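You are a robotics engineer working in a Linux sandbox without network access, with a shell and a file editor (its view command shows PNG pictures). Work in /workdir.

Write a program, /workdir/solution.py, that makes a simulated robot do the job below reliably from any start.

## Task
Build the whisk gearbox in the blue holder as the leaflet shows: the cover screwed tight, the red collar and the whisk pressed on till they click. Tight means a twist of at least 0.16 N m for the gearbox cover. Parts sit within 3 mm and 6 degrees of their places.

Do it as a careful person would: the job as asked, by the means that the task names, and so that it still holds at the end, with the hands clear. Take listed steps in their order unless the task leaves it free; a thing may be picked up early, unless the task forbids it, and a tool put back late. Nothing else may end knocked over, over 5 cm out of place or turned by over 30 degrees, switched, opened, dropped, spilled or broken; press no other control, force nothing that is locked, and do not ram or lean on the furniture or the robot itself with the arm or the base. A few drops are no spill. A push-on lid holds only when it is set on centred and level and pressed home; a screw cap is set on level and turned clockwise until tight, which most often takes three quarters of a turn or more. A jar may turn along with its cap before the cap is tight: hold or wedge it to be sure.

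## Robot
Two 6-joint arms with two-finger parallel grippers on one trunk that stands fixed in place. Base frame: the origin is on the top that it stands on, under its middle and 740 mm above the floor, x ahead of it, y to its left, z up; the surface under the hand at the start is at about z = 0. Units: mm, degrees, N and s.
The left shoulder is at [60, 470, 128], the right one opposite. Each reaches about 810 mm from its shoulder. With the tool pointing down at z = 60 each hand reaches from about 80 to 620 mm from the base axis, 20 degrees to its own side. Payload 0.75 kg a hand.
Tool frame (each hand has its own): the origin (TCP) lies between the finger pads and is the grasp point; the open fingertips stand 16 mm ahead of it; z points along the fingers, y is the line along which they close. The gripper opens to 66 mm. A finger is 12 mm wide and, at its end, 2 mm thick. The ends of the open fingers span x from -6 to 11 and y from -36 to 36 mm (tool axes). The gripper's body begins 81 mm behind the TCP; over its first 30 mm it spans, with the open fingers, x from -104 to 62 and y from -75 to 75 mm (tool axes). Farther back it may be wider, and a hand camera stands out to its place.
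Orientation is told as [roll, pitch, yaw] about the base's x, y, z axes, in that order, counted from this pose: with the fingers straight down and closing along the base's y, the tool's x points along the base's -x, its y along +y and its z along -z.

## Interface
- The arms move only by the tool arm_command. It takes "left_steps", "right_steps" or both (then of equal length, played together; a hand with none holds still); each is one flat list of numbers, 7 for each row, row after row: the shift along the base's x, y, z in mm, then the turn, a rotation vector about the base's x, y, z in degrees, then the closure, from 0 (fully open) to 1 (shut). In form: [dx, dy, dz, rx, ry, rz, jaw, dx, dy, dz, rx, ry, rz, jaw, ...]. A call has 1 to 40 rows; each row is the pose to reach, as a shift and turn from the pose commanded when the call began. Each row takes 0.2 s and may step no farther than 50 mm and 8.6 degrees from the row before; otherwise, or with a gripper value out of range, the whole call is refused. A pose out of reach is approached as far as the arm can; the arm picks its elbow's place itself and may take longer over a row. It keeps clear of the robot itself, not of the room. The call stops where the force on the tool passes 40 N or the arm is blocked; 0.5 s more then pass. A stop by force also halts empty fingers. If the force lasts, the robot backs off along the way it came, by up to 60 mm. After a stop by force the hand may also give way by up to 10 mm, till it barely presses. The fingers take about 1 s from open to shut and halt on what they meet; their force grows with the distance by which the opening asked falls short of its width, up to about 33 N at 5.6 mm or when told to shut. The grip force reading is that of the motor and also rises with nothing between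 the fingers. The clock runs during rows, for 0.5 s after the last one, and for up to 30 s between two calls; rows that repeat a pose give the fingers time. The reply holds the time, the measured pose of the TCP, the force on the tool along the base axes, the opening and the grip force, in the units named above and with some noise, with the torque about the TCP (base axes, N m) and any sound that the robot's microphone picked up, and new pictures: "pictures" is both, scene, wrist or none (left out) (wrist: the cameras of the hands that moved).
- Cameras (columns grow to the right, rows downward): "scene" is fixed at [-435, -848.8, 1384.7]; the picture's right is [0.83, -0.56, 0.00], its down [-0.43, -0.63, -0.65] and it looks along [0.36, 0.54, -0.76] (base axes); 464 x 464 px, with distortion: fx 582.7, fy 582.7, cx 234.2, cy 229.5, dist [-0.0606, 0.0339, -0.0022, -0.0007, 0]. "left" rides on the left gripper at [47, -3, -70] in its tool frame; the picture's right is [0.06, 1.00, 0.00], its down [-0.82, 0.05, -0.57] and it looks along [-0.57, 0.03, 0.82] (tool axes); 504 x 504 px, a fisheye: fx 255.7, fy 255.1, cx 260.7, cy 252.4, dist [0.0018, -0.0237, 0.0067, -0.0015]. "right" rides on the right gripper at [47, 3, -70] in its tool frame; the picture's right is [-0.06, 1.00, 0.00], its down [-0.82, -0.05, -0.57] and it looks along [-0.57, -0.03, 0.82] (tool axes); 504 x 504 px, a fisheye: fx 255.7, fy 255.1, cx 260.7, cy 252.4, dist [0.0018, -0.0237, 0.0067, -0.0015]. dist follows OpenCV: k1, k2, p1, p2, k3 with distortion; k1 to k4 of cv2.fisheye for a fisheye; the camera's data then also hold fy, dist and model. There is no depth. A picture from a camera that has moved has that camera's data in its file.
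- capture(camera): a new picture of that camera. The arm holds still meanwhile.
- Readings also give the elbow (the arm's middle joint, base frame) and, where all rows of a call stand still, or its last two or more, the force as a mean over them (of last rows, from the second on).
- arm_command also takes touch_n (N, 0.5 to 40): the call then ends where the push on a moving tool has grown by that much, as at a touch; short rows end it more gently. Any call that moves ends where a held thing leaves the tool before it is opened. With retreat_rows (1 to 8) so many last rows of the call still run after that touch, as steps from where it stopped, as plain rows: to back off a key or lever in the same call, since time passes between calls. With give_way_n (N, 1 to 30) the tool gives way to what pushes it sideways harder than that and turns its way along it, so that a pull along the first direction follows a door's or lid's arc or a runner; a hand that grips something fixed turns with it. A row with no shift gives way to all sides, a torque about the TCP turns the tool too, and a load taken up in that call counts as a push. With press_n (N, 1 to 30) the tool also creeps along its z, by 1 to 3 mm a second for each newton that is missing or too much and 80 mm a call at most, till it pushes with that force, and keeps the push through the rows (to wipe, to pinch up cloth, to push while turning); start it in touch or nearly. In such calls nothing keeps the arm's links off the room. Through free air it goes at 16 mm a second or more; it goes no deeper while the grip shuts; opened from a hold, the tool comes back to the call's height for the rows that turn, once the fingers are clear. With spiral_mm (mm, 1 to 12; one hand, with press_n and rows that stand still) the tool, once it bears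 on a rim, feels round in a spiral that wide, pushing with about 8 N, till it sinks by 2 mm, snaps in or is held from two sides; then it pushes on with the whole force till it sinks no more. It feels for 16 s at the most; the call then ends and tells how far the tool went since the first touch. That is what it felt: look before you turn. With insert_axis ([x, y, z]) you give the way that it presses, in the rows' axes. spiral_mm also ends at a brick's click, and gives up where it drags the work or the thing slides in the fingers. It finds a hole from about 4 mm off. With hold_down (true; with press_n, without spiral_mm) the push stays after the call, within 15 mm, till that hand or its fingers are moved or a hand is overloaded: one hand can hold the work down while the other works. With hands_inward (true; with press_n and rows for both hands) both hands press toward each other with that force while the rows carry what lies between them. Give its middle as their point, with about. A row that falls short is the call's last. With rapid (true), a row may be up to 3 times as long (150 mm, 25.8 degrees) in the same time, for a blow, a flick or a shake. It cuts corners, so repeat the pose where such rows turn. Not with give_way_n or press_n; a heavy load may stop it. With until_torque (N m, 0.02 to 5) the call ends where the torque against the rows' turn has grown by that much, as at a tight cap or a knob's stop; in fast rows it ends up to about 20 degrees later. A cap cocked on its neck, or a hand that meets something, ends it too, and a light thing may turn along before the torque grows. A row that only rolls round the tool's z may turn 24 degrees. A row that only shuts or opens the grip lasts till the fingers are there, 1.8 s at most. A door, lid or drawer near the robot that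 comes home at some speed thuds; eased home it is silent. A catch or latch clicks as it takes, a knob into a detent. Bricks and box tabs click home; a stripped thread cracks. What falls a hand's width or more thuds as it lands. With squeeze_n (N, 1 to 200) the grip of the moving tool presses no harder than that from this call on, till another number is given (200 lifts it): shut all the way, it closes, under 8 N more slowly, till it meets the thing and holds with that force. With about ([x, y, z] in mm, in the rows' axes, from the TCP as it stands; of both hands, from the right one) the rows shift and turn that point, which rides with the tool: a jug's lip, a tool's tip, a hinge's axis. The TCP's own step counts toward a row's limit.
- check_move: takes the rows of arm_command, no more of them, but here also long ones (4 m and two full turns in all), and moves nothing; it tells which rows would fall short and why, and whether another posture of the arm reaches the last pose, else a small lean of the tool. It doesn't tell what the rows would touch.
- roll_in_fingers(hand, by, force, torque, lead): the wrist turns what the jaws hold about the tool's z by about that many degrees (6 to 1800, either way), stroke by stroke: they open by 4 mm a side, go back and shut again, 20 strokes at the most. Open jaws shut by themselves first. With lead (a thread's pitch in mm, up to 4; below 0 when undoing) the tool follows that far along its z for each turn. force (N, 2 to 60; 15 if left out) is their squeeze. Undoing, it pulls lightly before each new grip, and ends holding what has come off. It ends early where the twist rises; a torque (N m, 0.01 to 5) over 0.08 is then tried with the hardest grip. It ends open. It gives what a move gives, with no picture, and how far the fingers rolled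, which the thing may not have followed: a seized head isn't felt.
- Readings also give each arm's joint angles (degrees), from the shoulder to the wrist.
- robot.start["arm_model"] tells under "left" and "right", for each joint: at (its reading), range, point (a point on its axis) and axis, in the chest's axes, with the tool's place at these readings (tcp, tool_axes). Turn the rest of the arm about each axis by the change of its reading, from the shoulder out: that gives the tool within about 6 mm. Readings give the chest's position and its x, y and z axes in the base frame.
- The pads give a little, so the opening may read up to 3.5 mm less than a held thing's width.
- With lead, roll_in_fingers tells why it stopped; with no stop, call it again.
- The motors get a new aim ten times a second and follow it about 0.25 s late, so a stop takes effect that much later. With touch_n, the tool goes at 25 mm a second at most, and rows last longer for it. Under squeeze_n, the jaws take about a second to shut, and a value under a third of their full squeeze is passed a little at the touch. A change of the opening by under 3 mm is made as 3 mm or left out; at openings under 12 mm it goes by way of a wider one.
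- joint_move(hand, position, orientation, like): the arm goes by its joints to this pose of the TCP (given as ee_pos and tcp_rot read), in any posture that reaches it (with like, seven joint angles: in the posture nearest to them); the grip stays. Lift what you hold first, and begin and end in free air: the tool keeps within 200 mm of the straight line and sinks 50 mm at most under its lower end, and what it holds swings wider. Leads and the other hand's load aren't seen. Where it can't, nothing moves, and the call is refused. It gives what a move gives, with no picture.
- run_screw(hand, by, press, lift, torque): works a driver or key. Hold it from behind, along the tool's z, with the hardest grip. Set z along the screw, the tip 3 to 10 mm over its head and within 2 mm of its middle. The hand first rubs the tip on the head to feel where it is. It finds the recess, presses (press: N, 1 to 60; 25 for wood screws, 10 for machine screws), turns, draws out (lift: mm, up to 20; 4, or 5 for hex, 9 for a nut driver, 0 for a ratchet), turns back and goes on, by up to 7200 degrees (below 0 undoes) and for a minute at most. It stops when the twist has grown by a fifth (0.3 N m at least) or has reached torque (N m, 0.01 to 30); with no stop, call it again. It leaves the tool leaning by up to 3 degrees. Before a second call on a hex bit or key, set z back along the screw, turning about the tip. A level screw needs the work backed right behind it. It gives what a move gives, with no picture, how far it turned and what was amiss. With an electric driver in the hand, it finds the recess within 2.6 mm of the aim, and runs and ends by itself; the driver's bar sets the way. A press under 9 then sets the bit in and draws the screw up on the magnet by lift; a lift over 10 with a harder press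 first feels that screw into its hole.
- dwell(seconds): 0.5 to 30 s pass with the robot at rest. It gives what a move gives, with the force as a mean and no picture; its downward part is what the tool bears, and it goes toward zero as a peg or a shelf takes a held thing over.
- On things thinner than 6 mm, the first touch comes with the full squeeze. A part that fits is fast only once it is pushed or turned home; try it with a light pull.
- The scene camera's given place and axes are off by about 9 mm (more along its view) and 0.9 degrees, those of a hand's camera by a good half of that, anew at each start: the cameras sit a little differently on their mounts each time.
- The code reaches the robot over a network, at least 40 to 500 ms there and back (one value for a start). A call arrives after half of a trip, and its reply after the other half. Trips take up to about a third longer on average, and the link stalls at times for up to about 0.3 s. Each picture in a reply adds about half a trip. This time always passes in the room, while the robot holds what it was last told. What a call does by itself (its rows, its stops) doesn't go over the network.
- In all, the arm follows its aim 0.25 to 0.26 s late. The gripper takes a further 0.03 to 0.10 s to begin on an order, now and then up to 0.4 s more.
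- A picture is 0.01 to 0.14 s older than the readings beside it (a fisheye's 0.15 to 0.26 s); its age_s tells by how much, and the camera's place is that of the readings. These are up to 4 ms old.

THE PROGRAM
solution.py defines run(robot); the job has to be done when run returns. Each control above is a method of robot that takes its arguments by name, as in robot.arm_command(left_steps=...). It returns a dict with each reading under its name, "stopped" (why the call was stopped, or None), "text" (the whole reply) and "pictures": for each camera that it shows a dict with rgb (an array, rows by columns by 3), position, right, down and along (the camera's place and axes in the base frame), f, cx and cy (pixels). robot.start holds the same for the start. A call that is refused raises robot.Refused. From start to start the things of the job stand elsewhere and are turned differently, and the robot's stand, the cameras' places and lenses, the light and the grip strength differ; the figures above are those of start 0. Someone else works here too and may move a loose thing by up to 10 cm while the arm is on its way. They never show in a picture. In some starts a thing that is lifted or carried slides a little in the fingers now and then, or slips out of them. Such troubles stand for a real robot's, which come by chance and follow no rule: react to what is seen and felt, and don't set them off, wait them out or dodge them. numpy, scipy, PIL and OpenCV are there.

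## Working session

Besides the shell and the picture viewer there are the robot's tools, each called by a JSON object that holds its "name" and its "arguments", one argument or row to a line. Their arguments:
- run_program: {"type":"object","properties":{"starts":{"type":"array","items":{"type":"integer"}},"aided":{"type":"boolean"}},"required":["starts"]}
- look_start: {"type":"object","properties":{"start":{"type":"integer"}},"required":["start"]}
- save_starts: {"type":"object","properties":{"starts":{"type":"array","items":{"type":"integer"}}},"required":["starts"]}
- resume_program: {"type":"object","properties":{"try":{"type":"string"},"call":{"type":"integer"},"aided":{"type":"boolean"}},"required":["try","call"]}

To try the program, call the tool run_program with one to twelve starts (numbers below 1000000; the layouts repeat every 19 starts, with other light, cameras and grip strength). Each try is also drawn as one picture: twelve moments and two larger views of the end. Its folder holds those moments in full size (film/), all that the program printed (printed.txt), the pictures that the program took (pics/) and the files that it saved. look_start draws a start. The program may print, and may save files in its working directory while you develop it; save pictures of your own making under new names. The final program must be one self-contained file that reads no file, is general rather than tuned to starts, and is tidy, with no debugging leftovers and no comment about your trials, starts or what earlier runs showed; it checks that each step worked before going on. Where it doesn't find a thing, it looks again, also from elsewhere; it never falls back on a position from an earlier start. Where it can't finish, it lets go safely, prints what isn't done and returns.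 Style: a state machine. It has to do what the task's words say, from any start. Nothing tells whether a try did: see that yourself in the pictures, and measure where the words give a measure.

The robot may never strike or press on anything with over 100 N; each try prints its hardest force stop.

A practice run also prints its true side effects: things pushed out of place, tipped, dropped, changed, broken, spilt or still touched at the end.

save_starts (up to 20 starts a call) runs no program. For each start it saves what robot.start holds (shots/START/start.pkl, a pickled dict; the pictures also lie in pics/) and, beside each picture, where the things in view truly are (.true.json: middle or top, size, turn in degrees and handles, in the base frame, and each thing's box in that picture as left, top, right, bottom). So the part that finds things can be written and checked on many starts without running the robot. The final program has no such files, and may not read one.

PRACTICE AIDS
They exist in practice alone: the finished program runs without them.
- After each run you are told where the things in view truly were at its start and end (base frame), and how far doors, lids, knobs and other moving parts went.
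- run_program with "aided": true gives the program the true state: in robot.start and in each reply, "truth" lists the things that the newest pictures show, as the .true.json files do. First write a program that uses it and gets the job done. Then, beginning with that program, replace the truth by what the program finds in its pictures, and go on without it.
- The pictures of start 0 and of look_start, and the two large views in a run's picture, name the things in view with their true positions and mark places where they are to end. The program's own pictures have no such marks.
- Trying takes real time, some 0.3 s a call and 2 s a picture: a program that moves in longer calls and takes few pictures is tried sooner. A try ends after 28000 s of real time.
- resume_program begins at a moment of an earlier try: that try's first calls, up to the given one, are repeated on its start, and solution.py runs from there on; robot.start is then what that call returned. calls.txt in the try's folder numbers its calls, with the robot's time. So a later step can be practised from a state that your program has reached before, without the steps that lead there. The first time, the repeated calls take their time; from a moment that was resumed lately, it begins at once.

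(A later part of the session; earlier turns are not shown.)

```bash
cd /workdir; cat src/70_build.py
```

```text
# ---------------------------------------------------------------- the state machine

SPINS = np.arange(-180, 180, 15)
DITHER = (0, -1, 1, -2, 2)
LOOKOUTS = [np.array([x, y, 0.0]) for x in (40, 220, 400) for y in range(-360, 361, 180)]
ROLLS = np.add.outer([0, 180], [0, -5, 5, -10, 10, -17, 17, -24, 24, -30, 30, -36, 36]).ravel()
GRASP_MARGINS = {18: 0.0, 11: 1.5, 6: 8.0, 2: 120.0}
RELOCATION = 400.0
MOST_TROUBLES = 14
COVER_SQUEEZE, COVER_TWIST = 20, 0.3

# A pose that an arm may go to with its fingers so far open, the poses that it must reach from there, and what it is for.
Option = collections.namedtuple('Option', 'cost arm opening goal onward plan', defaults=((), None))


def back(tool, distance):
    """The tool's pose drawn back along the fingers."""
    return tool + -distance * tool.R[:, 2]


def crowding(points, obstacles):
    """The cost of coming so near to the obstacles and the bench."""
    room = np.r_[obstacles.clearances(points), points[:, 2].min()]
    return (60 / (room + 0.5) ** 2).sum() if room.min() > -0.3 else np.inf


class Build:
    """Each state does one thing, checks it and returns the next state, or raises Trouble."""

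    def __init__(self, robot):
        self.robot, self.bench = robot, Bench()
        self.arms = [Arm(robot, side, self.bench) for side in ('left', 'right')]
        self.arm, self.thing = self.arms[0], None
        self.held, self.direct = None, True
        self.spin, self.shift, self.nudge = 0.0, np.zeros(3), np.zeros(3)
        self.landings, self.first_hold = 0, None
        self.stroke, self.turned, self.stalls = [], 0, 0
        self.pressing, self.standing = None, False
        self.last_seen = LOOKOUTS[7]
        self.troubles, self.chance = 0, np.random.default_rng(0)

    def run(self):
        state = self.survey
        while state:
            try:
                state = state() if self.troubles <= MOST_TROUBLES else self.finish()
            except (Trouble, self.robot.Refused) as trouble:
                state = self.recover(trouble)

    @property
    def wanted(self):
        """The parts that are still to be set, in their order."""
        return [part for part, _ in STEPS[len(self.bench.built):]]

    @property
    def part(self):
        return self.thing.part

    def target(self, height):
        """The pose of the next part at this height over its place."""
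        return self.bench.holder.pose @ Pose(STEPS[len(self.bench.built)][1] + height * Z)

    def next_step(self):
        built = self.bench.built
        if built and not built[-1].done:
            return self.reach_cover if built[-1].part is COVER else self.reach_top
        return self.approach if self.wanted else self.finish

    def complete(self):
        """Books the last part as done."""
        thing = self.bench.built[-1]
        thing.done, thing.local = True, thing.local.at_height(HOMES.get(thing.part, thing.part.seat))
        self.troubles = 0
        return self.next_step

    # -------------------------------------------------------- getting about

    def go_home(self, arm):
        self.arm = arm
        if not arm.travel(arm.home, self.bench.obstacles()):
            raise Trouble('an arm finds no way home')

    def go_to_best(self, options):
        """Goes to the cheapest option that can be reached, with the other arm out of the way.

        After troubles, chance has a say, so that the same thing is not tried over and over.
        """
        options = sorted((option for option in options if option.cost < np.inf),
                         key=lambda option: option.cost + 2 * self.troubles * self.chance.random())
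        for _ in range(30):
            if not options:
                break
            best = options[0]
            for other in self.arms:
                if other is not best.arm and length(other.tool.p - other.home.p) > 60:
                    self.go_home(other)
            self.arm, best.arm.asked_opening = best.arm, min(best.opening, FULL_OPENING)
            if self.arm.travel(best.goal, self.bench.obstacles(), best.onward, look=True):
                return best
            options = [option for option in options if option.arm is not best.arm or np.abs(best.goal.gap(option.goal)).max() > 11]
        raise OutOfReach('no arm can get there')

    def view_of(self, place, distance, arms, twist=0.0):
        """Looks at the place from above and between the fingers."""
        obstacles, outline, options = self.bench.obstacles(), hand_outline(FULL_OPENING), []
        for arm in arms:
            sight = arm.eye.in_tool().p + distance * unit(Z - 0.4 * X)
            for axes, lean in ((tool_axes(yaw, -lean), lean) for yaw in SPINS[::2] for lean in (0, 15, 30)):
                pose = Pose(place - axes @ sight, axes)
                cost = arm.awkwardness(pose, 0, twist * arm.sign) + (lean / 15) ** 2 + (arm is not self.arm)
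                options.append(Option(cost + crowding(pose(outline) - 15 * Z, obstacles), arm, FULL_OPENING, pose))
        return self.go_to_best(options).arm.look(afresh=True)

    # -------------------------------------------------------- finding

    def survey(self):
        """Looks over the bench, finds the fixtures and the parts, and calibrates both arms at the holder."""
        bench, views = self.bench, [arm.look(afresh=True) for arm in self.arms]
        for count, (x, y, pitch) in enumerate(((330, 220, 0), (200, 220, 20), (400, 130, 0), (260, 320, 10))):
            for self.arm in self.arms * (count < 2 or not all(fixture.known for fixture in bench.fixtures)):
                if self.arm.travel(Pose([x, y * self.arm.sign, 230], tool_axes(0, pitch)), Obstacles(bench.robot), look=True):
                    views.append(self.arm.look(afresh=True))
        if not bench.holder.known:
            raise Trouble('the holder is not in sight')
        bench.survey(self.wanted, views)
        for arm in self.arms:
            for distance, twist in ((250, -30), (165, 40)):
                views.append(self.view_of(bench.holder.pose([0, 0, 30]), distance, [arm], twist))
        for middle in bench.tray_middles():
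            with contextlib.suppress(OutOfReach):
                views.append(self.view_of(middle, 250, self.arms))
        bench.survey(self.wanted, views)
        bench.surveyed = True
        return self.approach

    def search(self):
        """Looks for the next part from one place after another, beginning where it was last seen and in the trays."""
        bench, views = self.bench, []
        trays = [] if self.wanted[0] in STRAYS else bench.tray_middles()
        for place in [self.last_seen * (1 - Z)] + trays + sorted(LOOKOUTS, key=lambda place: length(place - self.last_seen)):
            try:
                view = self.view_of(place, 250, self.arms)
            except OutOfReach:
                continue
            bench.forget_absent(view)
            views.append(view.without(*(thing.shape.hull(thing.pose) for thing in bench.loose if thing.part is not WHISK)))
            if bench.find(self.wanted, views[-3:], SURE):
                return self.inspect if self.wanted[0].fallen else self.approach
        if not bench.find(self.wanted, views, LIKELY):
            bench.refuted = []
        self.troubles += 3
        raise Trouble(f'the {self.wanted[0].name} is not clearly to be seen anywhere')

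    def inspect(self):
        """Looks from close above at a part that was found anew, to see whether it has fallen over."""
        self.thing = next(thing for thing in self.bench.loose if thing.part is self.wanted[0])
        if not self.bench.confirm(self.thing, self.view_of(self.thing.pose(9 * Z), 135, self.arms), 12):
            self.bench.refute(self.thing)
            raise Trouble(f'what looked like the {self.part.name} is something else')
        return self.approach

    # -------------------------------------------------------- taking

    def placings(self, arm, held, spins):
        """The cost of each way of setting the part home, held like this and turned by each of the spins."""
        part, obstacles = self.part, self.bench.obstacles(self.thing)
        outline = np.vstack([hand_outline(part.width + max(8, RELEASE_MARGINS.get(part, 0))), finger_outline(part.width + 3, [0])])
        rise = part.meet + 18 - part.release
        poses = [spun(self.target(part.release), spin) @ held.inverse() for spin in spins]
        return np.array([arm.awkwardness(pose, rise) + crowding(pose(outline), obstacles) for pose in poses])

    def grasps(self):
        """The ways to take the thing; their plans are its pose in the hand, and whether it can be set home like that."""
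        part, obstacles, options = self.part, self.bench.obstacles(self.thing), []
        between = np.vstack([finger_outline(opening, [0]) for opening in (0, part.width / 2, part.width)])
        outlines = {margin: np.vstack([hand_outline(part.width + margin), between]) for margin in GRASP_MARGINS}
        for arm, (lean, lean_cost) in itertools.product(self.arms, part.leans.items()):
            held = part.held(lean)
            placings = self.placings(arm, held, SPINS) if part is self.wanted[0] else np.full(len(SPINS), np.inf)
            for index, spin in enumerate(SPINS if abs(self.thing.pose.R[2, 2]) > 0.9 else ROLLS):
                grasp = spun(self.thing.pose, spin) @ held.inverse()
                cost, margin = min((crowding(grasp(outlines[key]), obstacles) + extra, key) for key, extra in GRASP_MARGINS.items())
                if cost < np.inf:
                    placing = (placings[index % 8::8] if part is DECK else placings).min()
                    cost += arm.awkwardness(grasp, 50) + lean_cost + (grasp.R[2, 1] / 0.1) ** 2 + min(placing, RELOCATION)
                    hover = back(grasp, 45 if part is WHISK else max(28, part.shape.height - part.grip + 12))
                    plan = spun(held, -spin), placing < RELOCATION
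                    options.append(Option(cost, arm, part.width + max(margin, 6), hover, [grasp], plan))
        return options

    def still_there(self, span):
        """Looks at the thing, and tells whether it shows within about span of where it was."""
        axis, self.last_seen = self.thing.pose.R[:, 2], self.thing.pose.p
        shows = self.bench.confirm(self.thing, self.arm.look(), span)
        if axis @ self.thing.pose.R[:, 2] < 0.9:
            raise Trouble(f'the {self.part.name} has fallen over')
        return shows

    def approach(self):
        """Takes a hand over the next part, or over the whisk if that is in the way, and looks whether it is still there."""
        loose = sorted(self.bench.loose, key=lambda thing: length(thing.pose.p - self.bench.holder.pose.p))
        things = [thing for thing in loose if thing.part is self.wanted[0]]
        if not things:
            return self.search
        whisks = [thing for thing in loose if thing.part is WHISK and thing not in things]
        towering = [thing for thing in whisks if is_upright(thing.pose)]
        near = [thing for thing in whisks if Obstacles(thing.shape.obstacles(thing.pose)).clearances(things[0].pose.p).min() < 40]
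        for self.thing in towering + things + near:
            try:
                self.held, self.direct = self.go_to_best(self.grasps()).plan
            except OutOfReach:
                continue
            if self.still_there(12):
                return self.close_in
            self.bench.refute(self.thing)
            raise Trouble(f'the {self.part.name} is not where it was seen')
        self.last_seen = things[0].pose.p
        self.bench.refute(things[0])
        raise Trouble(f'no hand can take the {self.wanted[0].name}')

    def close_in(self):
        """Brings the fingertips close to the part, and looks once more."""
        hand = self.thing.pose @ self.held.inverse()
        self.arm.move(back(hand, 12), 5, look=True)
        self.still_there(4)
        if is_upright(self.thing.pose):
            self.held = Pose(self.held.p, hand.R.T @ self.thing.pose.R)
        return self.grasp

    def grasp(self):
        """Goes down round the part, shuts the fingers and measures how the part sits in them."""
        arm, part = self.arm, self.part
        self.bench.loose.remove(self.thing)
        arm.settle(self.thing.pose @ self.held.inverse(), (1.5, min(2.5, (arm.opening - part.width) / 4), 1.2))
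        arm.set_opening(0, look=True)
        if not -3.5 < arm.opening - part.width < 2:
            raise Trouble(f'the fingers shut to {arm.opening:.0f} mm on the {part.name}')
        self.held = arm.tool.inverse() @ self.thing.pose
        arm.load = part.shape.hull(self.held)
        self.measure_hold(arm.look(), anew=True)
        return self.carry if self.direct else self.put_down

    def measure_hold(self, view, anew=False):
        """Measures where the part sits in the hand; unless anew, it most likely is where it was or has slid down its axis."""
        arm, part, shape = self.arm, self.part, self.thing.shape
        if arm.opening < part.width - 4:
            raise Trouble(f'the {part.name} has left the fingers')
        axis = unit(self.held.R[:, 2] * [1, 0, 1])
        across = Pose(FINGERTIP - part.depth * Z, np.array([np.cross(Y, axis), Y, axis]).T)
        along = Pose(across.p, across.R @ turn(-90 * Y))
        held = Pose(self.held.p * [1, 0, 1], turn_onto(self.held.R[:, 2], axis) @ self.held.R if part is DECK else across.R)

        def locate(slide, frame, *spans):
            return shape.locate(view, arm.tool @ (held + -slide * axis), spans, arm.tool @ frame, trust=0.3 * (shape is not WHISK.shape))[0]

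        if part is WHISK or (shape is part.fallen and not shape.facing(arm.tool @ held, view.pose.p)):
            pose = locate(0, along, 7, 0.2, 0.05, 0.01, 0.1, 1)
        elif anew:
            pose = locate(0, across, 4, 0.2, 0.1)
        else:
            kept, slid, askew = locate(0, across, 1, 0.2, 0.1), locate(4.5, along, 4.5, 0.2, 0.1), locate(0, across, 6, 0.2, 0.1)
            unmoved = length(kept.p - arm.tool(held.p)) < 0.8
            odds = {kept: max(0.35, shape.presence(view, kept) + (0.1 if unmoved else -0.1)),
                    slid: shape.presence(view, slid), askew: shape.presence(view, askew) - 0.2}
            pose = max(odds, key=odds.get)
        self.held = arm.tool.inverse() @ (by_pins(view, pose, 15) if part is DECK else pose)
        arm.load = shape.hull(self.held)

    def put_down(self):
        """Sets the held part down on a free spot, from where it can be taken anew."""
        arm, thing, obstacles = self.arm, self.thing, self.bench.obstacles()
        outline, options = hand_outline(self.part.width + 14), []
        for (cost, pose), spin in itertools.product(self.bench.free_spots(thing), (0, 180)):
            hand = spun(pose, spin) @ self.held.inverse()
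            cost += crowding(hand(outline) + Z, obstacles)
            if cost < np.inf and not is_upright(pose):
                anew = min((spun(pose, spin) @ self.part.held(self.part.righting).inverse() for spin in (0, 180)), key=lambda hand: hand.R[2, 2])
                cost += min(RELOCATION, crowding(anew(outline), obstacles) + min(either.awkwardness(anew, 50) for either in self.arms))
            if cost < np.inf:
                options.append(Option(cost + arm.awkwardness(hand, 50), arm, 0, hand + 20 * Z, [hand], pose))
        best = self.go_to_best(options)
        arm.look()
        arm.move(best.onward[0] + -Z, 2, contact=True)
        thing.pose = best.plan
        self.bench.loose.append(thing)
        self.let_go(self.part.width + 14, 35)
        self.troubles += not self.direct
        return self.next_step

    # -------------------------------------------------------- setting

    def hand_at(self, height):
        return spun(self.target(height) + self.nudge, self.spin + 4 * DITHER[self.landings]) @ self.held.inverse()

    def miss(self):
        """How far the part's foot is from where it is meant to meet the build."""
        return (self.arm.tool @ self.held).p - self.target(self.part.meet).p - self.nudge

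    def carry(self):
        """Takes the part over its place."""
        spins, options = [0, 120, 240] if self.part is DECK else SPINS, []
        self.shift, self.nudge, self.landings, self.bench.clicked = np.zeros(3), np.zeros(3), 0, False
        costs = [self.placings(self.arm, self.held + -lift * self.held.R[:, 2], spins) + 200 * lift for lift in (0, 2, 5)]
        for self.spin, cost in zip(spins, np.min(costs, 0)):
            options.append(Option(cost, self.arm, 0, self.hand_at(self.part.meet + 18), [self.hand_at(self.part.release)], self.spin))
        self.spin = self.go_to_best(options).plan
        return self.aim

    def sight(self, anew=False):
        """Measures the part and what it goes onto; after a miss the aim is set a little nearer or farther."""
        view = self.arm.look()
        self.measure_hold(view, anew)
        if self.part in CARRIERS:
            shift = self.bench.shift_of(CARRIERS[self.part], view.without(view.tool(self.arm.load)))
            self.shift = self.shift if shift is None else shift
        line_of_sight = unit((self.target(0).p - view.pose.p) * (1 - Z))
        self.nudge = self.shift + line_of_sight * DITHER[self.landings] * (1.3 if self.part is WHISK else 0.7)

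    def aim(self):
        """Comes down in ever shorter steps, correcting at each."""
        arm, part = self.arm, self.part
        self.first_hold = self.held if self.landings < 2 else self.first_hold
        self.sight(anew=self.landings > 0)
        if self.landings and part is not WHISK and length(np.cross(self.held.p - self.first_hold.p, self.held.R[:, 2])) > 1.1:
            raise Trouble(f'the {part.name} has tilted in the fingers')
        for count in range(10):
            aside, above = length(self.miss()[:2]), self.miss()[2]
            if above < 5.5 and aside < 0.7 + 0.05 * count:
                return self.land
            above = max(0.45 * above, min(3.5, above - 0.6)) if above > 2 else 7
            arm.move(self.hand_at(part.meet + above), 3, look=count == 0)
            if count == 0:
                self.sight()
            elif self.miss()[2] > above + 4:
                break
        return self.lift_again

    def land(self):
        """Lowers the part, and tells by the height it gets to whether it went on; a ring that binds well on its shaft is let slide."""
        arm, part = self.arm, self.part
        lowest = part.release - (3 if part.release == part.seat else 0.5)
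        for height in dict.fromkeys([max(lowest, part.meet - 10), lowest]):
            arm.move(self.hand_at(height), 2, look=True, contact=True)
            arm.look()
            allowed = max(height + 3.5, part.release + SLACKS.get(part, 2.5))
            aside, above = length(self.miss()[:2]), self.miss()[2]
            if aside > 3 or above > min(-1.5 if part is WHISK else -2.5, allowed - part.meet):
                return self.release if part in SLIDERS and aside <= 3 and above < -4.5 else self.lift_again
        return self.push_in if part is WHISK else self.release

    def push_in(self):
        """Pushes the whisk's shank down to its catch, so that it stands by itself."""
        for push in (6, 11):
            self.arm.follow([self.hand_at(WHISK.seat - 3)] * 6, look=True, contact=True, push=push)
            self.measure_hold(self.arm.look())
            if self.bench.clicked or self.miss()[2] < WHISK.seat + 0.7 - WHISK.meet:
                return self.release
        return self.release if self.miss()[2] < -3.2 else self.lift_again

    def lift_again(self):
        """Lifts the part off the build, for another try at setting it."""
        self.arm.move(self.hand_at(self.part.meet + 14), 4, look=True)
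        if self.landings + 1 == len(DITHER):
            raise Trouble(f'the {self.part.name} does not go on')
        self.landings += 1
        return self.aim

    def release(self):
        """Lets go, draws back and looks whether the part is in its place."""
        bench, part = self.bench, self.part
        bench.built.append(Built(part, bench.holder, bench.holder.pose.inverse() @ self.target(part.seat)))
        bench.built[-1].done = part not in HOMES
        self.let_go(part.width + RELEASE_MARGINS.get(part, 9), 45 if part is WHISK else max(30, part.shape.height - part.grip + 15))
        if part is not WHISK and bench.showing(bench.built[-1], self.arm.look()) < 0.2:
            self.give_up_last()
        return self.complete if bench.built[-1].done or (part in PRESS_OPENINGS and bench.clicked) else self.next_step

    def give_up_last(self):
        """The last part is not where it was set, and has to be found again."""
        thing = self.bench.built.pop()
        self.last_seen = thing.pose.p
        raise Trouble(f'the {thing.part.name} is not in its place')

    def let_go(self, opening, distance):
        """Opens the fingers and draws them back, centred so that they do not drag the part along."""
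        arm, centred, self.arm.load = self.arm, self.arm.tool, None
        arm.move(centred)
        arm.set_opening(opening)
        if arm.opening < arm.asked_opening - 3:
            raise Trouble('the fingers do not open')
        arm.settle(centred + Z, (4, 1.2, 4))
        arm.move(back(centred, distance), 5, look=True)

    # -------------------------------------------------------- fastening

    def reach_cover(self):
        """Takes a hand round the cover where it can turn it the farthest in one stroke."""
        obstacles, outline, options = self.bench.obstacles(*self.bench.built), hand_outline(FULL_OPENING), []
        axis = Pose(self.bench.holder.pose.p).at_height(COVER.seat - 3)
        for arm, (lean, lean_cost) in itertools.product(self.arms, COVER.leans.items()):
            poses = 2 * [spun(axis, spin) @ COVER.held(lean).inverse() for spin in range(360, 0, -5)]
            costs = np.tile([arm.awkwardness(pose, 50) + crowding(pose(outline), obstacles) for pose in poses[:72]], 2)
            for most in (39, 20):
                cost, first, count = min((costs[first:first + count].mean() + 200 / count, first, count)
                                         for first in range(72) for count in range(8, most, 3))
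                options.append(Option(cost + lean_cost, arm, FULL_OPENING, back(poses[first], 50), poses[first:first + count]))
        self.stroke, self.stalls = self.go_to_best(options).onward, 0
        self.arm.look()
        self.arm.move(self.stroke[0], 5)
        return self.screw

    def screw(self):
        """Turns the cover by one stroke; it is tight once the twist has stopped two strokes running."""
        arm = self.arm
        arm.settle(self.stroke[0], (1.5, 1.5, 2.5))
        arm.set_opening(0, COVER_SQUEEZE)
        if abs(arm.opening - COVER.width) > 3:
            raise Trouble('the fingers miss the cover')
        arm.follow(self.stroke[1:], contact=True, push=3, until_torque=COVER_TWIST)
        reached = np.argmin([length(pose.gap(arm.tool)[3:]) for pose in self.stroke])
        self.turned += 5 * reached
        self.stalls = (self.stalls * (reached < 4) + 1) * bool(arm.reply['stopped'])
        if self.turned > 2500 or (self.stalls == 2 and self.turned < 270):
            raise Trouble('the cover does not run down its thread')
        if self.stalls == 2:
            self.let_go(FULL_OPENING, 50)
            return self.complete
        arm.set_opening(FULL_OPENING)
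        arm.follow(self.stroke[reached::-1])
        return self.screw

    def reach_top(self):
        """Takes the fingertips over the part that is to be pressed home; on the collar they stand across their last line."""
        thing, options = self.bench.built[-1], []
        opening, top = PRESS_OPENINGS[thing.part], thing.pose + thing.shape.height * Z
        obstacles, outline = self.bench.obstacles(*self.bench.built), hand_outline(opening)
        for arm, (lean, lean_cost), spin in itertools.product(self.arms, PRESS_LEANS.items(), SPINS):
            tip = FINGERTIP if lean == 0 else FINGER_OUTLINE[1 if lean > 0 else 2] * [1, 0, 1]
            pose = spun(top, spin) @ Pose(tip, tool_axes(0, -lean).T).inverse()
            cost = arm.awkwardness(pose, 20) + crowding(pose(outline), obstacles) + lean_cost + (arm is not self.arm)
            cost += 5 * (thing.part is COLLAR) * (pose.R[:, 1] @ self.arm.tool.R[:, 1]) ** 2
            options.append(Option(cost, arm, opening, pose + 22 * Z, [pose]))
        self.pressing = self.go_to_best(options).onward[0]
        view = self.arm.look()
        crown = thing.shape.crown(view, thing.pose) if thing.part is WHISK else None
        self.standing = crown is not None
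        self.pressing += crown if self.standing else 0
        return self.press

    def press(self):
        """Pushes on the part's top, harder each time, till it clicks."""
        arm, bench = self.arm, self.bench
        arm.settle(self.pressing + 5 * Z, (1, 1, 2))
        for push in range(12, 50, 6):
            arm.follow([self.pressing + -2 * Z] * 9, rest=2, contact=True, push=push)
            missed = self.pressing.p[2] - arm.tool.p[2] > 10
            if bench.clicked or missed or arm.reading('force')[2] > 31:
                break
        arm.move(self.pressing + 20 * Z, 5)
        if bench.clicked:
            return self.complete
        if missed and not self.standing:
            self.give_up_last()
        raise Trouble(f'the {bench.built[-1].part.name} does not click')

    # -------------------------------------------------------- troubles, and the end

    def recover(self, trouble):
        """Counts the trouble against the present step."""
        print('Trouble:', trouble)
        self.troubles += 1
        return self.back_off

    def holds(self):
        """Whether the part is in the fingers; if it has slipped out, it will be looked for below the hand."""
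        if self.arm.load is not None and self.arm.opening < self.part.width - 4:
            self.arm.load, self.last_seen = None, self.arm.tool(FINGERTIP)
        return self.arm.load is not None

    def back_off(self):
        """Gets the hand into free air, so that the step can begin afresh."""
        arm = self.arm
        arm.stand()
        if self.holds():
            return self.put_down
        outline = arm.tool(hand_outline(arm.opening))
        if arm.opening > arm.asked_opening + 3:
            self.let_go(arm.opening + 9, 30)
        elif min(self.bench.obstacles().clearances(outline).min(), outline[:, 2].min() - 15) < 8:
            with contextlib.suppress(Trouble):
                arm.move(back(arm.tool, 25), 5)
        return self.next_step if self.bench.surveyed else self.survey

    def finish(self):
        """Sets down what is held, clears the hands and tells what is not done."""
        clearing = [self.put_down] * self.holds() + [self.back_off] * (self.troubles > MOST_TROUBLES)
        for action in clearing + [functools.partial(self.go_home, arm) for arm in self.arms]:
            try:
                action()
            except (Trouble, self.robot.Refused) as trouble:
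                print('Trouble:', trouble)
        left = [f'fasten the {thing.part.name}' for thing in self.bench.built if not thing.done]
        left += [f'set the {part.name}' for part in self.wanted]
        print('Not done: ' + ', '.join(left) if left else 'The gearbox is built.')


def run(robot):
    Build(robot).run()
```

```bash
cd /workdir; cat src/60_bench.py src/55_kit.py src/45_map.py
```

```text
# ---------------------------------------------------------------- the bench

# How well a part must show to be sure of it, to be worth a closer look, and to be confirmed from close by.
SURE, LIKELY, CONFIRMED = 0.45, 0.3, 0.25
BENCH_MIDDLE, BENCH_REACH = (235, 0), (310, 520)


class Thing:
    """A loose part and where it is."""

    def __init__(self, part, pose):
        self.part, self.pose = part, pose

    @property
    def shape(self):
        return self.part.shape if is_upright(self.pose) else self.part.fallen or self.part.shape


class Built:
    """A part in the holder; local is its place in the holder's frame, and done tells that it needs no more work."""

    def __init__(self, part, holder, local):
        self.part, self.shape, self.holder, self.local, self.done = part, part.shape, holder, local, False

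    @property
    def pose(self):
        return self.holder.pose @ self.local


class Bench:
    """What is known of the things on the bench."""

    def __init__(self):
        self.belief = Belief()
        self.holder = Holder(self.belief)
        self.block = Box(self.belief, (22, 70), 18, 18, RED + BRIGHT, [('bare', 44, 92), (None, 30, 80), ('pale', 17, 63)])
        self.trays = [Box(self.belief, (110, 116), 17, 4, colour, [('bare', 140, 146), (None, 120, 126), (kind, 104, 110)])
                      for kind, colour in (('blue', BLUE), ('pale', RED + BRIGHT))]
        self.boxes = [self.block] + self.trays
        self.fixtures = [self.holder] + self.boxes
        self.robot = [Obstacle(Pose([-10, 0, 0]), top, radius=radius) for radius, top in ((55, 65), (45, 120), (28, 600))]
        self.robot += [Obstacle(Pose([x, side * 470, 0]), top, radius=radius) for side in (1, -1)
                       for x, radius, top in ((60, 105, 30), (60, 85, 190), (-80, 85, 60))]
        self.leaflet = []
        self.loose, self.built, self.refuted = [], [], []
        self.surveyed = self.clicked = False

    def learn(self, view, afresh, load):
        """Calibrates the view's arm by the fixtures that show in it; afresh, they are sought all over it."""
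        fixtures, sighted = self.fixtures, {}
        self.holder.built = [(length(thing.local.p[:2]) + radius, thing.local.p[2] + top)
                             for thing in self.built for radius, top in thing.shape.drums]
        if afresh:
            above = Map([view], 18, 3.0)
            for fixture in fixtures:
                pose, score = above.match(fixture.looks, np.arange(-44, 45, 4))
                if score > 0.84:
                    sighted[fixture] = pose
        hints = {fixture: view.project(pose(fixture.rim.points)) for fixture, pose in sighted.items()}
        for box in self.boxes:
            self.belief.loosen(box.slot, [0.2, 0.2, 0.05])
        near = [fixture for fixture, pose in sighted.items() if length(pose.p - fixture.pose.p) < 70]
        view.eye.learn(view, [fixture for fixture in fixtures if fixture.known], {key: hints[key] for key in near}, load)
        for fixture, pose in sighted.items():
            if fixture not in view.matched and (fixture in self.boxes or not fixture.known):
                before, known, matched = self.belief.saved(), fixture.known, view.matched
                fixture.put(pose)
                view.eye.learn(view, [fixture], {fixture: hints[fixture]}, load)
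                if view.matched.get(fixture, (0, 0))[1] < 25:
                    self.belief.restore(before)
                    fixture.known = known
                view.matched.update(matched)

    def tray_middles(self):
        return [tray.pose.p for tray in self.trays if tray.known]

    def heights(self, points):
        """The height of what lies under these points, loose things left out."""
        heights = np.zeros(np.shape(points)[:-1])
        for fixture in self.boxes + [self.holder]:
            if fixture is self.holder:
                heights[(np.abs(fixture.pose.inverse()(points)[..., :2]) < fixture.PLATE).all(-1)] = fixture.PLATE_TOP
            heights[fixture.covers(points)] = fixture.top
            heights[fixture.covers(points, -6)] = fixture.floor
        return heights

    def obstacles(self, *but):
        """Everything known to stand on the bench, but for these things and fixtures."""
        obstacles = self.robot + self.leaflet
        for fixture in self.fixtures:
            obstacles += fixture.obstacles() if fixture.known and fixture not in but else []
        for thing in self.loose + self.built:
            obstacles += thing.shape.obstacles(thing.pose) if thing not in but else []
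            if thing.part is DECK and thing in self.built:
                obstacles += [Obstacle(Pose(pin), BLACK_PLANET.meet, radius=2) for pin in thing.pose(Holder.PINS)]
        return Obstacles(obstacles)

    def free_spots(self, thing):
        """Poses on the bench or in a tray in which a thing that was taken up can be set down, each with its cost."""
        obstacles, spots = self.obstacles(), []
        half = 0 if is_upright(thing.pose) and thing.part is not WHISK else thing.shape.height / 2
        shape = thing.shape
        for place in np.array([[x, y, 0] for x in range(110, 440, 35) for y in range(-280, 281, 35)], float):
            for direction in range(0, 360, 30):
                line = place + np.outer(np.linspace(-half, half, 15), towards(direction))
                room = obstacles.clearances(line).min() - shape.radius
                if room > 8 and np.ptp(self.heights(line)) == 0:
                    spots.append((length(place - thing.pose.p) / 100 + (40 / room) ** 2, place, direction))
        spots.sort(key=lambda spot: spot[0])
        return [(cost, shape.resting(place, direction, self.heights)) for cost, place, direction in spots[:150]]

    # -------------------------------------------------------- finding

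    def find_leaflet(self, views):
        """The leaflet is what leans back behind a long straight foot."""
        above = Map(views, 0, 3.0)
        above.seen *= above.points[..., 0] > self.holder.pose.p[0] + 60
        pose, score = above.match([('bare', 8, 205, -14), ('taken', 25, 205, 28)], np.arange(-30, 31, 2), 0.3)
        self.leaflet = [Obstacle(pose + 100 * pose.R[:, 0], 270, (105, 225), lean=0.6)] if score > 0.6 else []

    def sightings(self, part, views):
        """Poses in which a part of this kind shows in the views, each with how well it shows."""
        shape, found = part.shape, []
        lines = [line for fixture in self.fixtures if fixture.known and part is WHISK for line in fixture.lines()]
        plain = {view: view.without_lines(*lines) for view in views}
        poses = shape.candidates(plain.values(), self.heights, self.obstacles(self.block) if part is WHISK else self.obstacles())
        if part is WHISK:
            poses += [Pose(self.block.pose([0, y, 7])) for y in (-42.5, 42.5) if self.block.known]
            poses += [thing.pose.at_height(WHISK.seat) for thing in self.built if thing.part is COLLAR]
        for pose in poses:
            hull = shape.hull(pose)
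            showing = [view for view in views if view.is_clear(view.project(hull)).mean() > 0.7]
            blur = {view: length(pose.p - view.pose.p) ** 2 / view.pose.p[2] for view in showing}
            showing = [view for view in sorted(showing, key=blur.get)[:3] if blur[view] < min(1400, 1.7 * min(blur.values()))]
            if not showing:
                continue
            if is_upright(pose):
                fits = [shape.refit(view, pose, self.heights, 5) for view in showing]
            else:
                showing = [plain[view] for view in showing]
                fits = [shape.climb(showing[:2], pose, self.heights, 4)] * len(showing)
            score = np.mean(sorted(shape.presence(view, fit) for view, fit in zip(showing, fits))[-2:])
            refutals = sum(old.part is part and length(old.pose.p - fits[0].p) < 8 for old in self.refuted)
            hull = shape.hull(fits[0])
            on_bench = (np.abs(hull.mean(0)[:2] - BENCH_MIDDLE) < BENCH_REACH).all()
            if on_bench and Obstacles(self.robot + self.leaflet).clearances(hull).min() > -10 and refutals <= (score > SURE):
                like_screw = part is WHITE_PLANET and length(self.holder.pose(Holder.SCREWS) - fits[0].p).min() < 7
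                astray = part not in STRAYS and not any(tray.covers(fits[0].p) for tray in self.trays)
                found.append((score * (0.4 if like_screw else 0.65 if astray else 1), Thing(part, fits[0])))
        return found

    def find(self, wanted, views, least):
        """Seeks those of the wanted parts in the views whose places are not known; tells if the first one's now is.

        Large parts come first, since their holes and hubs look like small parts.
        """
        missing = list(wanted)
        for thing in self.loose:
            missing.remove(thing.part)
        for kinds in (LARGE, [part for part in PARTS if part not in (*LARGE, WHISK)], [WHISK]):
            found = [pair for part in kinds if part in missing for pair in self.sightings(part, views)]
            for score, thing in sorted(found, key=lambda pair: -pair[0]):
                apart = thing.part is WHISK or all(
                    length((thing.pose.p - other.pose.p)[:2]) > thing.shape.radius + other.shape.radius - 4
                    for other in self.loose if other.part is not WHISK)
                if score > least and thing.part in missing and apart:
                    missing.remove(thing.part)
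                    self.loose.append(thing)
        return any(thing.part is wanted[0] for thing in self.loose)

    def survey(self, wanted, views):
        """Seeks the leaflet and all wanted parts anew, with the views placed as is now believed."""
        for view in views:
            view.eye.place(view)
        self.loose = []
        self.find_leaflet(views)
        for least in (SURE, LIKELY):
            self.find(wanted, views, least)

    def forget_absent(self, view):
        """Forgets the loose things that would show well in the view but do not."""
        for thing in list(self.loose):
            shape = thing.shape
            if view.is_clear(view.project(shape.hull(thing.pose))).all() and length(thing.pose.p - view.pose.p) < 330:
                pose = thing.pose if thing.part is WHISK else shape.refit(view, thing.pose, self.heights, 5)
                if shape.presence(view, pose) < 0.12:
                    self.loose.remove(thing)

    def confirm(self, thing, view, span):
        """Measures where a loose thing is and whether it has fallen over, and tells whether it shows there."""
        shape, fallen = thing.shape, thing.part.fallen
        pose = shape.refit(view, thing.pose, self.heights, span)
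        if thing.part is DECK:
            pose = by_pins(view, pose, 60)
        presence = max(shape.presence(view, pose), LIKELY * shape.boldest(view, pose))
        if fallen and shape is not fallen:
            (sized, fit), head = shape.sized(view, pose), pose(shape.height * Z)
            guesses = [fallen.lying(view, head, self.heights)] if fit < 0.7 else []
            guesses += [fallen.upturned(view, head, self.heights)] if sized.p[2] < self.heights(head) - 3 else []
            other = max(guesses, key=functools.partial(fallen.presence, view), default=None)
            if other and fallen.presence(view, other) > (CONFIRMED if fit < 0.7 else 0.6):
                pose, presence = other, 1.0
        if presence > CONFIRMED:
            thing.pose = shape.gauged(view, pose) if is_upright(pose) else pose
        return presence > CONFIRMED

    def refute(self, thing):
        """Gives up a loose thing; what was seen there will be less readily taken for it again."""
        self.loose.remove(thing)
        self.refuted.append(thing)

    # -------------------------------------------------------- the build

    def sight_built(self, thing, view):
        """Where a built part shows in the view, the share of its edges that fit there, and the view without later parts."""
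        later = self.built[self.built.index(thing) + 1:]
        view = view.without(*(other.shape.hull(other.pose) for other in later))
        frame = Pose(thing.pose.p, turn(heading(thing.pose.p - view.pose.p) * Z))
        spans = (0.05 if thing.part is COLLAR and thing.done else 2.5, 2.5, 0.1)
        return *thing.part.seated.locate(view, thing.pose, spans, frame), view

    def shift_of(self, part, view):
        """How far a built part, which has some play, sits beside its place; None if it does not show well."""
        thing = next(thing for thing in self.built if thing.part is part)
        pose, fit, _ = self.sight_built(thing, view)
        return (pose.p - thing.pose.p) * (1 - Z) if fit > 0.4 else None

    def showing(self, thing, view):
        """How well a built part shows in its place, from 0 to 1."""
        pose, _, view = self.sight_built(thing, view)
        return max(thing.part.seated.presence(view, pose), thing.shape.colouring(view, pose))
LEANS = {lean: (lean / (10 if lean > 0 else 13)) ** 2 for lean in (0, 12, -12, 24, -24, 38, -38)}


class Part:
    """What is known beforehand of one kind of part.

    shape: how it looks standing loose; fallen: how it looks on its side, if it can fall;
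    seated: the features to measure it by in the build, if others go onto it;
    width, grip: where the fingertips take it, as its width there and the height above its foot;
    meet, seat, release: the height of its foot where it first meets the build, where it is home and where it is let go;
    leans: the angles between its axis and the fingers at which it can be held, each with its cost;
    depth: how far the fingertips pass the grip; shallow: grip and depth at leans from 90 degrees on, if they differ;
    righting: the lean at which it is best taken when it lies.
    """

    def __init__(self, name, shape, width, grip, meet, seat, release=None, leans=LEANS, depth=0,
                 shallow=None, righting=None, fallen=None, seated=None):
        self.name, self.shape, self.fallen, self.width, self.grip = name, shape, fallen, width, grip
        self.shallow, self.righting = shallow, righting
        self.meet, self.seat, self.release, self.leans, self.depth = meet, seat, release or seat, leans, depth
        self.seated = Shape(shape.drums, shape.face, **seated) if seated else shape

    def held(self, lean):
        """Its pose in the tool frame when it is held at this lean."""
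        axes = tool_axes(0, -lean).T
        grip, depth = self.shallow if self.shallow and lean >= 90 else (self.grip, self.depth)
        return Pose(FINGERTIP - depth * Z - max(grip, 2.5 + 5 * np.sin(abs(lean) * RAD)) * axes[:, 2], axes)


PINION = Part('brass pinion', Shape(
    [(2.5, 9), (6.3, 18)], (0, 5.7, 18, (0.2, -0.55, 5.1)),
    rings=[(6.03, 18, RED + BRIGHT)], blur=1.8, gauge=0.4), 12, 13, 36, 27, release=32,
    leans={**LEANS, 24: 26, 38: 35, -45: 30, -52: 32, -68: 40, -90: 40, -112: 45, -130: 50, 128: 50, 135: 50, 142: 50},
    righting=-52, fallen=FallenPinion())
WHITE_PLANET = Part('white planet gear', Shape(
    [(7.6, 9)], (2.8, 6.8, 9, (0, 0.03, 5.5)),
    rings=[(2.05, 9, -BRIGHT, 24)], rough=[(6.9, 9, BRIGHT + RED)]), 13, 2.5, 46, 36)
BELL = Part('yellow bell gear', Shape(
    [(22.5, 12), (6.3, 26)], (9, 22.5, 12, (0.1, -0.6, 5.35)),
    rims=[(22.5, 12, -BLUE, 72)]), 45, 6.5, 46, 36)
DECK = Part('pin deck', Shape(
    [(25.6, 16)], (9, 25.6, 16, (0, 0.04, 5.2)),
    rings=[(6.8, 16, -BRIGHT, 36)], rims=[(25.6, 16, ANY, 72)]), 51, 7, 52, 36,
    seated=dict(rims=[(25.6, 16, ANY, 72)], pins=Holder.PINS))
BLACK_PLANET = Part('black planet gear', Shape(
    [(7.6, 9)], (2.8, 6.8, 9, (-0.08, 0.15, 4.25)),
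    rims=[(6.9, 9, -BRIGHT)], feet=[(6.9, 0, -BRIGHT)], blur=1.8), 13, 2.5, 62, 52)
SPINDLE = Part('spindle gear', Shape(
    [(22.5, 12), (4.9, 40)], (9, 22.5, 12, (0, 0.04, 5.45)),
    rings=[(3.0, 40, -BRIGHT, 24)], rims=[(22.5, 12, ANY, 72)], walls=[(4.9, 14, 38, -BRIGHT)]), 45, 4.5, 62, 53,
    seated=dict(rings=[(21.95, 12, BRIGHT, 90)], feet=[(4.9, 12, -BRIGHT, 36)]))
BUSH = Part('brass bush', Shape(
    [(7.7, 9)], (5.2, 7.7, 9, (0.08, -0.38, 5.15)),
    rings=[(7.7, 9, -BLUE), (5.2, 9, BLUE, 32)]), 15, 2.5, 93, 65)
BEARING = Part('spindle bearing', Shape(
    [(11.7, 8)], (5.5, 11.2, 8, (-0.02, 0.05, 4.7)),
    rings=[(10.2, 8, -BRIGHT), (7.2, 8, BRIGHT, 36), (5.3, 8, -BRIGHT, 32)]), 23, 2.5, 93, 74)
COVER = Part('gearbox cover', Shape(
    [(28.5, 42), (23, 51), (15, 59), (10.5, 68)], (0, 28.5, 42, (0.02, 0.03, 4.1)),
    rings=[(5.2, 68, -3 * BRIGHT, 36)], rims=[(28.5, 42, -BRIGHT, 72)]), 57, 33, 52, 32)
COLLAR = Part('nose collar', Shape(
    [(15, 10.5)], (6.5, 14.6, 10.5, (0.95, 0.08, 4.5)),
    rings=[(5.8, 10.5, -RED, 36)], rims=[(14.8, 10.2, RED)], walls=[(15.1, 0, 8.5, RED)]), 29, 3, 94, 87,
    seated=dict(rims=[(15, 10.2, RED)], walls=[(15.2, 0.5, 8.5, RED)]))
WHISK = Part('wire whisk', Whisk(), 13.5, 28, 93, 87, depth=4.5, shallow=(43, 2.8), righting=62,
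             leans={46: 2.0, 54: 0.3, 62: 0.0, 70: 0.8, 78: 6.0, 86: 15.0, 92: 40.0, 103: 40.0, 114: 42.0, 125: 45.0})

# The leaflet's steps: each part, and its place in the holder's frame.
AXIS = np.zeros(3)
STEPS = [(PINION, AXIS), *((WHITE_PLANET, pin) for pin in Holder.PINS), (BELL, AXIS), (DECK, AXIS),
         *((BLACK_PLANET, pin) for pin in Holder.PINS), (SPINDLE, AXIS), (BUSH, AXIS), (BEARING, AXIS),
         (COVER, AXIS), (COLLAR, AXIS), (WHISK, AXIS)]
CARRIERS = {BLACK_PLANET: DECK, BUSH: SPINDLE, BEARING: SPINDLE, WHISK: COLLAR}
# The large parts, those that are not kept in a tray, and the rings that slide down a shaft by themselves.
LARGE = (BELL, DECK, SPINDLE, COVER)
STRAYS = (PINION, WHISK)
SLIDERS = (WHITE_PLANET, BLACK_PLANET, BUSH, BEARING)
RELEASE_MARGINS = {PINION: 4.5, BELL: 15, DECK: 15, SPINDLE: 15, BUSH: 13, BEARING: 13, COLLAR: 13}
SLACKS = {COVER: 10, COLLAR: 4.5, WHISK: 4.5}
HOMES = {COVER: 26, COLLAR: 86, WHISK: 81}
PRESS_OPENINGS = {COLLAR: 17, WHISK: 12}
PRESS_LEANS = {**LEANS, 50: 25.0, -50: 20.0}
PARTS = list(dict.fromkeys(part for part, _ in STEPS))
# ---------------------------------------------------------------- the bench from above

def ramp(values, low, high):
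    return np.clip((values - low) / (high - low), 0, 1)


class Map:
    """Views laid onto a level plane; each cell comes from the view that shows it best."""

    def __init__(self, views, height, cell):
        self.cell, self.grain = cell, None
        self.points = np.stack(np.meshgrid(np.arange(-84, 600, cell), np.arange(-560, 560, cell), [height],
                                           indexing='ij'), -1)[:, :, 0]
        self.rgb, self.sharpness = np.zeros(self.points.shape, np.float32), np.zeros(self.points.shape[:2])
        for view in views:
            pixels = view.project(self.points)
            sharpness = view.is_clear(pixels) * (view.pose.p[2] - height) / length(self.points - view.pose.p) ** 2
            better = sharpness > np.maximum(self.sharpness, 1 / 1400)
            self.rgb[better], self.sharpness[better] = view.colours(pixels)[better], sharpness[better]
        self.seen = (self.sharpness > 0).astype(np.float32)
        shade, bare = tint(self.rgb), ramp(greenness(self.rgb), 0.15, 0.6)
        blue = ramp(shade[..., 2] - shade[..., 0], 0.25, 0.45) * (1 - bare)
        self.kinds = {'bare': bare, 'taken': 1 - bare, 'blue': blue, 'dark': ramp(self.rgb.max(-1), 135, 105),
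                      'pale': ramp(self.rgb.min(-1), 80, 120) * (1 - bare - blue)}

    def offsets(self, half):
        """The offsets of the cells in a square about its middle."""
        steps = np.arange(-(half // self.cell), half // self.cell + 1) * self.cell
        return np.stack(np.meshgrid(steps, steps, [0.0], indexing='ij'), -1)[:, :, 0]

    def mean(self, image, region, least=0.8):
        """The image's mean over the region about each cell; the unseen counts as 0 where less than least is seen."""
        kernel = (region / region.sum()).astype(np.float32)
        total, seen = (cv2.filter2D((layer * self.seen).astype(np.float32), -1, kernel, borderType=cv2.BORDER_CONSTANT)
                       for layer in (image, 1.0))
        return total / np.maximum(seen, least)

    def along(self, edges):
        """How much of these edges shows, either way round, about each cell."""
        if self.grain is None:
            self.grain = grain(self.rgb) * cv2.erode(self.seen, np.ones((5, 5)))[..., None]
        cells = np.round(edges.points[:, :2] / self.cell).astype(int)
        half = np.abs(cells).max()
        kernel = np.zeros((2 * half + 1, 2 * half + 1, 3), np.float32)
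        np.add.at(kernel, tuple((cells + half).T), grain_weights(edges.tangents[:, :2]) / len(edges))
        return sum(cv2.filter2D(self.grain[..., k], -1, kernel[..., k], borderType=cv2.BORDER_CONSTANT) for k in range(3))

    def peaks(self, score, count, apart):
        """The cells with the highest scores, each at least so far from a higher one."""
        score, cells = score.copy(), []
        for _ in range(count):
            cells.append(np.unravel_index(score.argmax(), score.shape))
            cv2.circle(score, tuple(map(int, cells[-1][::-1])), int(apart / self.cell), -1, -1)
        return [self.points[cell] for cell in cells]

    def match(self, looks, yaws, least=0.8):
        """Where something that looks like this stands, and how well it agrees."""
        offsets, scores = self.offsets(1.2 * max(length(box[1:3]) for box in looks)), []
        for yaw in yaws:
            local, painted = offsets @ turn(yaw * Z), np.full(offsets.shape[:2], -1)
            for index, (_, half_x, half_y, *shift) in enumerate(looks):
                painted[(np.abs(local[..., 0] - sum(shift)) < half_x) & (np.abs(local[..., 1]) < half_y)] = index
            shares = [self.mean(self.kinds[box[0]], painted == index, least) for index, box in enumerate(looks) if box[0]]
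            scores.append(np.prod(np.maximum(shares, 0), 0) ** (1 / len(shares)))
        turned, row, column = np.unravel_index(np.argmax(scores), np.shape(scores))
        return Pose(self.points[row, column], turn(yaws[turned] * Z)).at_height(0), scores[turned][row, column]
```

```bash
cd /workdir; export OMP_NUM_THREADS=1 OPENBLAS_NUM_THREADS=1; ls runs/041_start170 | head -50; ls runs/041_start156 | head -80; time python /tmp/t18.py 041_start170 60; cat dev/replay.py
```

```text
calls.txt
film
film.png
log.pkl
moves.txt
out.txt
pics
printed.txt
solution.py
state_105.pkl
state_107.pkl
state_108.pkl
state_110.pkl
state_116.pkl
state_118.pkl
state_119.pkl
state_121.pkl
state_127.pkl
state_129.pkl
state_130.pkl
state_132.pkl
state_138.pkl
state_140.pkl
state_141.pkl
state_143.pkl
state_149.pkl
state_151.pkl
state_152.pkl
state_154.pkl
state_160.pkl
state_162.pkl
state_163.pkl
state_165.pkl
state_171.pkl
state_173.pkl
state_174.pkl
state_176.pkl
state_182.pkl
state_184.pkl
state_185.pkl
state_187.pkl
state_193.pkl
state_195.pkl
state_196.pkl
state_198.pkl
state_204.pkl
state_206.pkl
state_207.pkl
state_209.pkl
state_215.pkl
calls.txt
film
film.png
log.pkl
moves.txt
out.txt
pics
printed.txt
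solution.py
state_100.pkl
state_106.pkl
state_108.pkl
state_109.pkl
state_111.pkl
state_117.pkl
state_119.pkl
state_120.pkl
state_122.pkl
state_128.pkl
state_130.pkl
state_131.pkl
state_133.pkl
state_139.pkl
state_141.pkl
state_142.pkl
state_144.pkl
state_150.pkl
state_152.pkl
state_153.pkl
state_155.pkl
state_161.pkl
state_163.pkl
state_164.pkl
state_166.pkl
state_172.pkl
state_174.pkl
state_175.pkl
state_177.pkl
state_183.pkl
state_185.pkl
state_186.pkl
state_188.pkl
state_194.pkl
state_198.pkl
state_199.pkl
state_203.pkl
state_205.pkl
state_208.pkl
state_210.pkl
state_215.pkl
state_219.pkl
state_220.pkl
state_222.pkl
state_224.pkl
state_225.pkl
state_227.pkl
state_230.pkl
state_234.pkl
state_235.pkl
state_237.pkl
state_239.pkl
state_240.pkl
state_242.pkl
state_245.pkl
state_247.pkl
state_248.pkl
state_250.pkl
state_252.pkl
state_254.pkl
state_256.pkl
state_259.pkl
state_26.pkl
state_263.pkl
state_264.pkl
state_266.pkl
state_268.pkl
state_270.pkl
state_272.pkl
state_275.pkl
state_277.pkl
holder [152.7   9.6   0. ] 0.004476554664131388 target [146.4  20.5   0. ] [('wire whisk', [210.0, -79.0, 5.0])]
left bias [-0.4 -0.   0.3  1.2 -1.3  1.2]
  0 0 []
  12 3 [(10003, -165, 4, 69, -4.4), (10003, -150, 4, 69, -5.9), (10004, -180, 5, 69, -4.9)]
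  -12 5 [(10000, 0, 1, 69, -4.8), (10001, -15, 2, 69, -3.3), (10001, 15, 2, 69, -4.5)]
  24 9 [(652, 135, 7, 69, -0.2), (10000, -135, 1, 69, -3.0), (10000, -120, 1, 69, -2.8)]
  -24 9 [(9999, -30, 0, 69, -2.5), (10000, -45, 1, 69, -0.8), (10000, -15, 1, 69, -3.9)]
  38 9 [(10001, -150, 2, 69, -3.8), (10001, -135, 2, 69, -3.1), (10001, -120, 2, 18, -0.6)]
  -38 9 [(9999, -15, 0, 69, -4.6), (10000, -30, 1, 69, -2.4), (10000, 0, 1, 69, -4.6)]
right bias [-0.1 -0.5  0.5  1.3 -1.5 -0.9]
  0 0 []
  12 0 []
  -12 3 [(10003, -15, 4, 69, -3.3), (10003, 0, 4, 69, -4.8), (10004, -30, 5, 69, -2.2)]
  24 7 [(36, 120, 1, 13, 2.1), (646, 135, 1, 69, -0.2), (10001, 150, 2, 69, -1.9)]
  -24 9 [(72, -60, 3, 70, 0.8), (10000, -15, 1, 69, -3.9), (10000, 0, 1, 69, -4.4)]
  38 7 [(60, 120, 1, 70, 1.3), (10001, 105, 2, 70, -1.5), (10001, 135, 2, 69, -1.0)]
  -38 7 [(711, -60, 2, 70, -0.2), (10000, -30, 1, 69, -2.4), (10000, -15, 1, 69, -4.6)]
9 1 [(0, np.float64(65.0), 55.0), (1, np.float64(120.0), 45.0), (2, np.float64(600.0), 28.0), (3, np.float64(30.0), 105.0), (4, np.float64(190.0), 85.0), (5, np.float64(60.0), 85.0), (6, np.float64(30.0), 105.0), (7, np.float64(190.0), 85.0), (8, np.float64(60.0), 85.0), (9, np.float64(270.0), 0.0), (10, np.float64(20.0), 0.0), (11, np.float64(6.0), 0.0), (12, np.float64(27.0), 30.0), (13, np.float64(36.0), 25.649999618530273), (14, np.float64(46.0), 2.0), (15, np.float64(46.0), 2.0), (16, np.float64(46.0), 2.0), (17, np.float64(39.0), 0.0), (18, np.float64(39.0), 0.0), (19, np.float64(39.0), 0.0), (20, np.float64(18.0), 0.0), (21, np.float64(17.0), 0.0)]
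from load import *
import load, io, contextlib
G=load.__dict__
class Done(BaseException): pass
class Fake:
    class Refused(Exception): pass
    def __init__(s,L,i=0,stop=None): s.L=L; s.start=L[0][2]; s.n=i; s.stop=stop or len(L)-1; s.truth={}; s.last=L[i][2]
    def __getattr__(s,name):
        if name.startswith('__'): raise AttributeError(name)
        def call(**k):
            s.n+=1
            if s.n>s.stop: raise Done()
            n,_,o=s.L[s.n]
            if n!=name: print('diverged at',s.n,n,name); raise Done()
            if 'refused' in o: raise s.Refused(o['refused'])
            if o.get('truth'): s.truth=o['truth']
            if 'left_ee_pos' in o: s.last=o
            return o
        return call
os.makedirs('/tmp/rp',exist_ok=True); _c=os.getcwd(); os.chdir('/tmp/rp')
for _f in ('hook','trace'): exec(compile(open(f'/workdir/dev/{_f}.py').read(),_f,'exec'),G)
os.chdir(_c); G['note']=print; np.set_printoptions(precision=2 if "t_whisk" in sys.argv[0] else 1)
VIEWS={}
_look=Arm.look
def _spy(self,*a,**k):
    v=_look(self,*a,**k); VIEWS[self.robot.n]=v; return v
Arm.look=_spy
def restore(run,n,stop=None):
    "the Build at call n of the run, on a fake robot; and its next state"
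    R=Fake(readlog(run),n,stop); name,b=G['load_state'](f'/workdir/runs/{run}/state_{n}.pkl',R); b.__dict__={**dict(shift=np.zeros(3),standing=False,first_hold=b.held),**b.__dict__}; b.bench.trays=b.bench.boxes[1:]; b.bench.fixtures=[b.bench.holder]+b.bench.boxes; return b,getattr(b,name)
def play(run,n,stop=None,states=99,quiet=False):
    b,state=restore(run,n,stop)
    try:
        for _ in range(states):
            name=state.__name__; state=state()
            if not quiet: G['tell'](b,b.robot,name)
            if not state: break
    except Done: pass
    except Trouble as t: print('trouble',t)
    return b
def zoom(v,p,half=60,sc=4,pts=(),flip=True):
    im=draw(v,pts,sc=sc,r=14); c=np.clip(v.project(np.asarray(p,float)).astype(int),half,504-half)
    im=im[(c[1]-half)*sc:(c[1]+half)*sc,(c[0]-half)*sc:(c[0]+half)*sc]; return np.ascontiguousarray(im[::-1,::-1] if flip else im)
real	0m1.787s
user	0m1.398s
sys	0m0.208s
```

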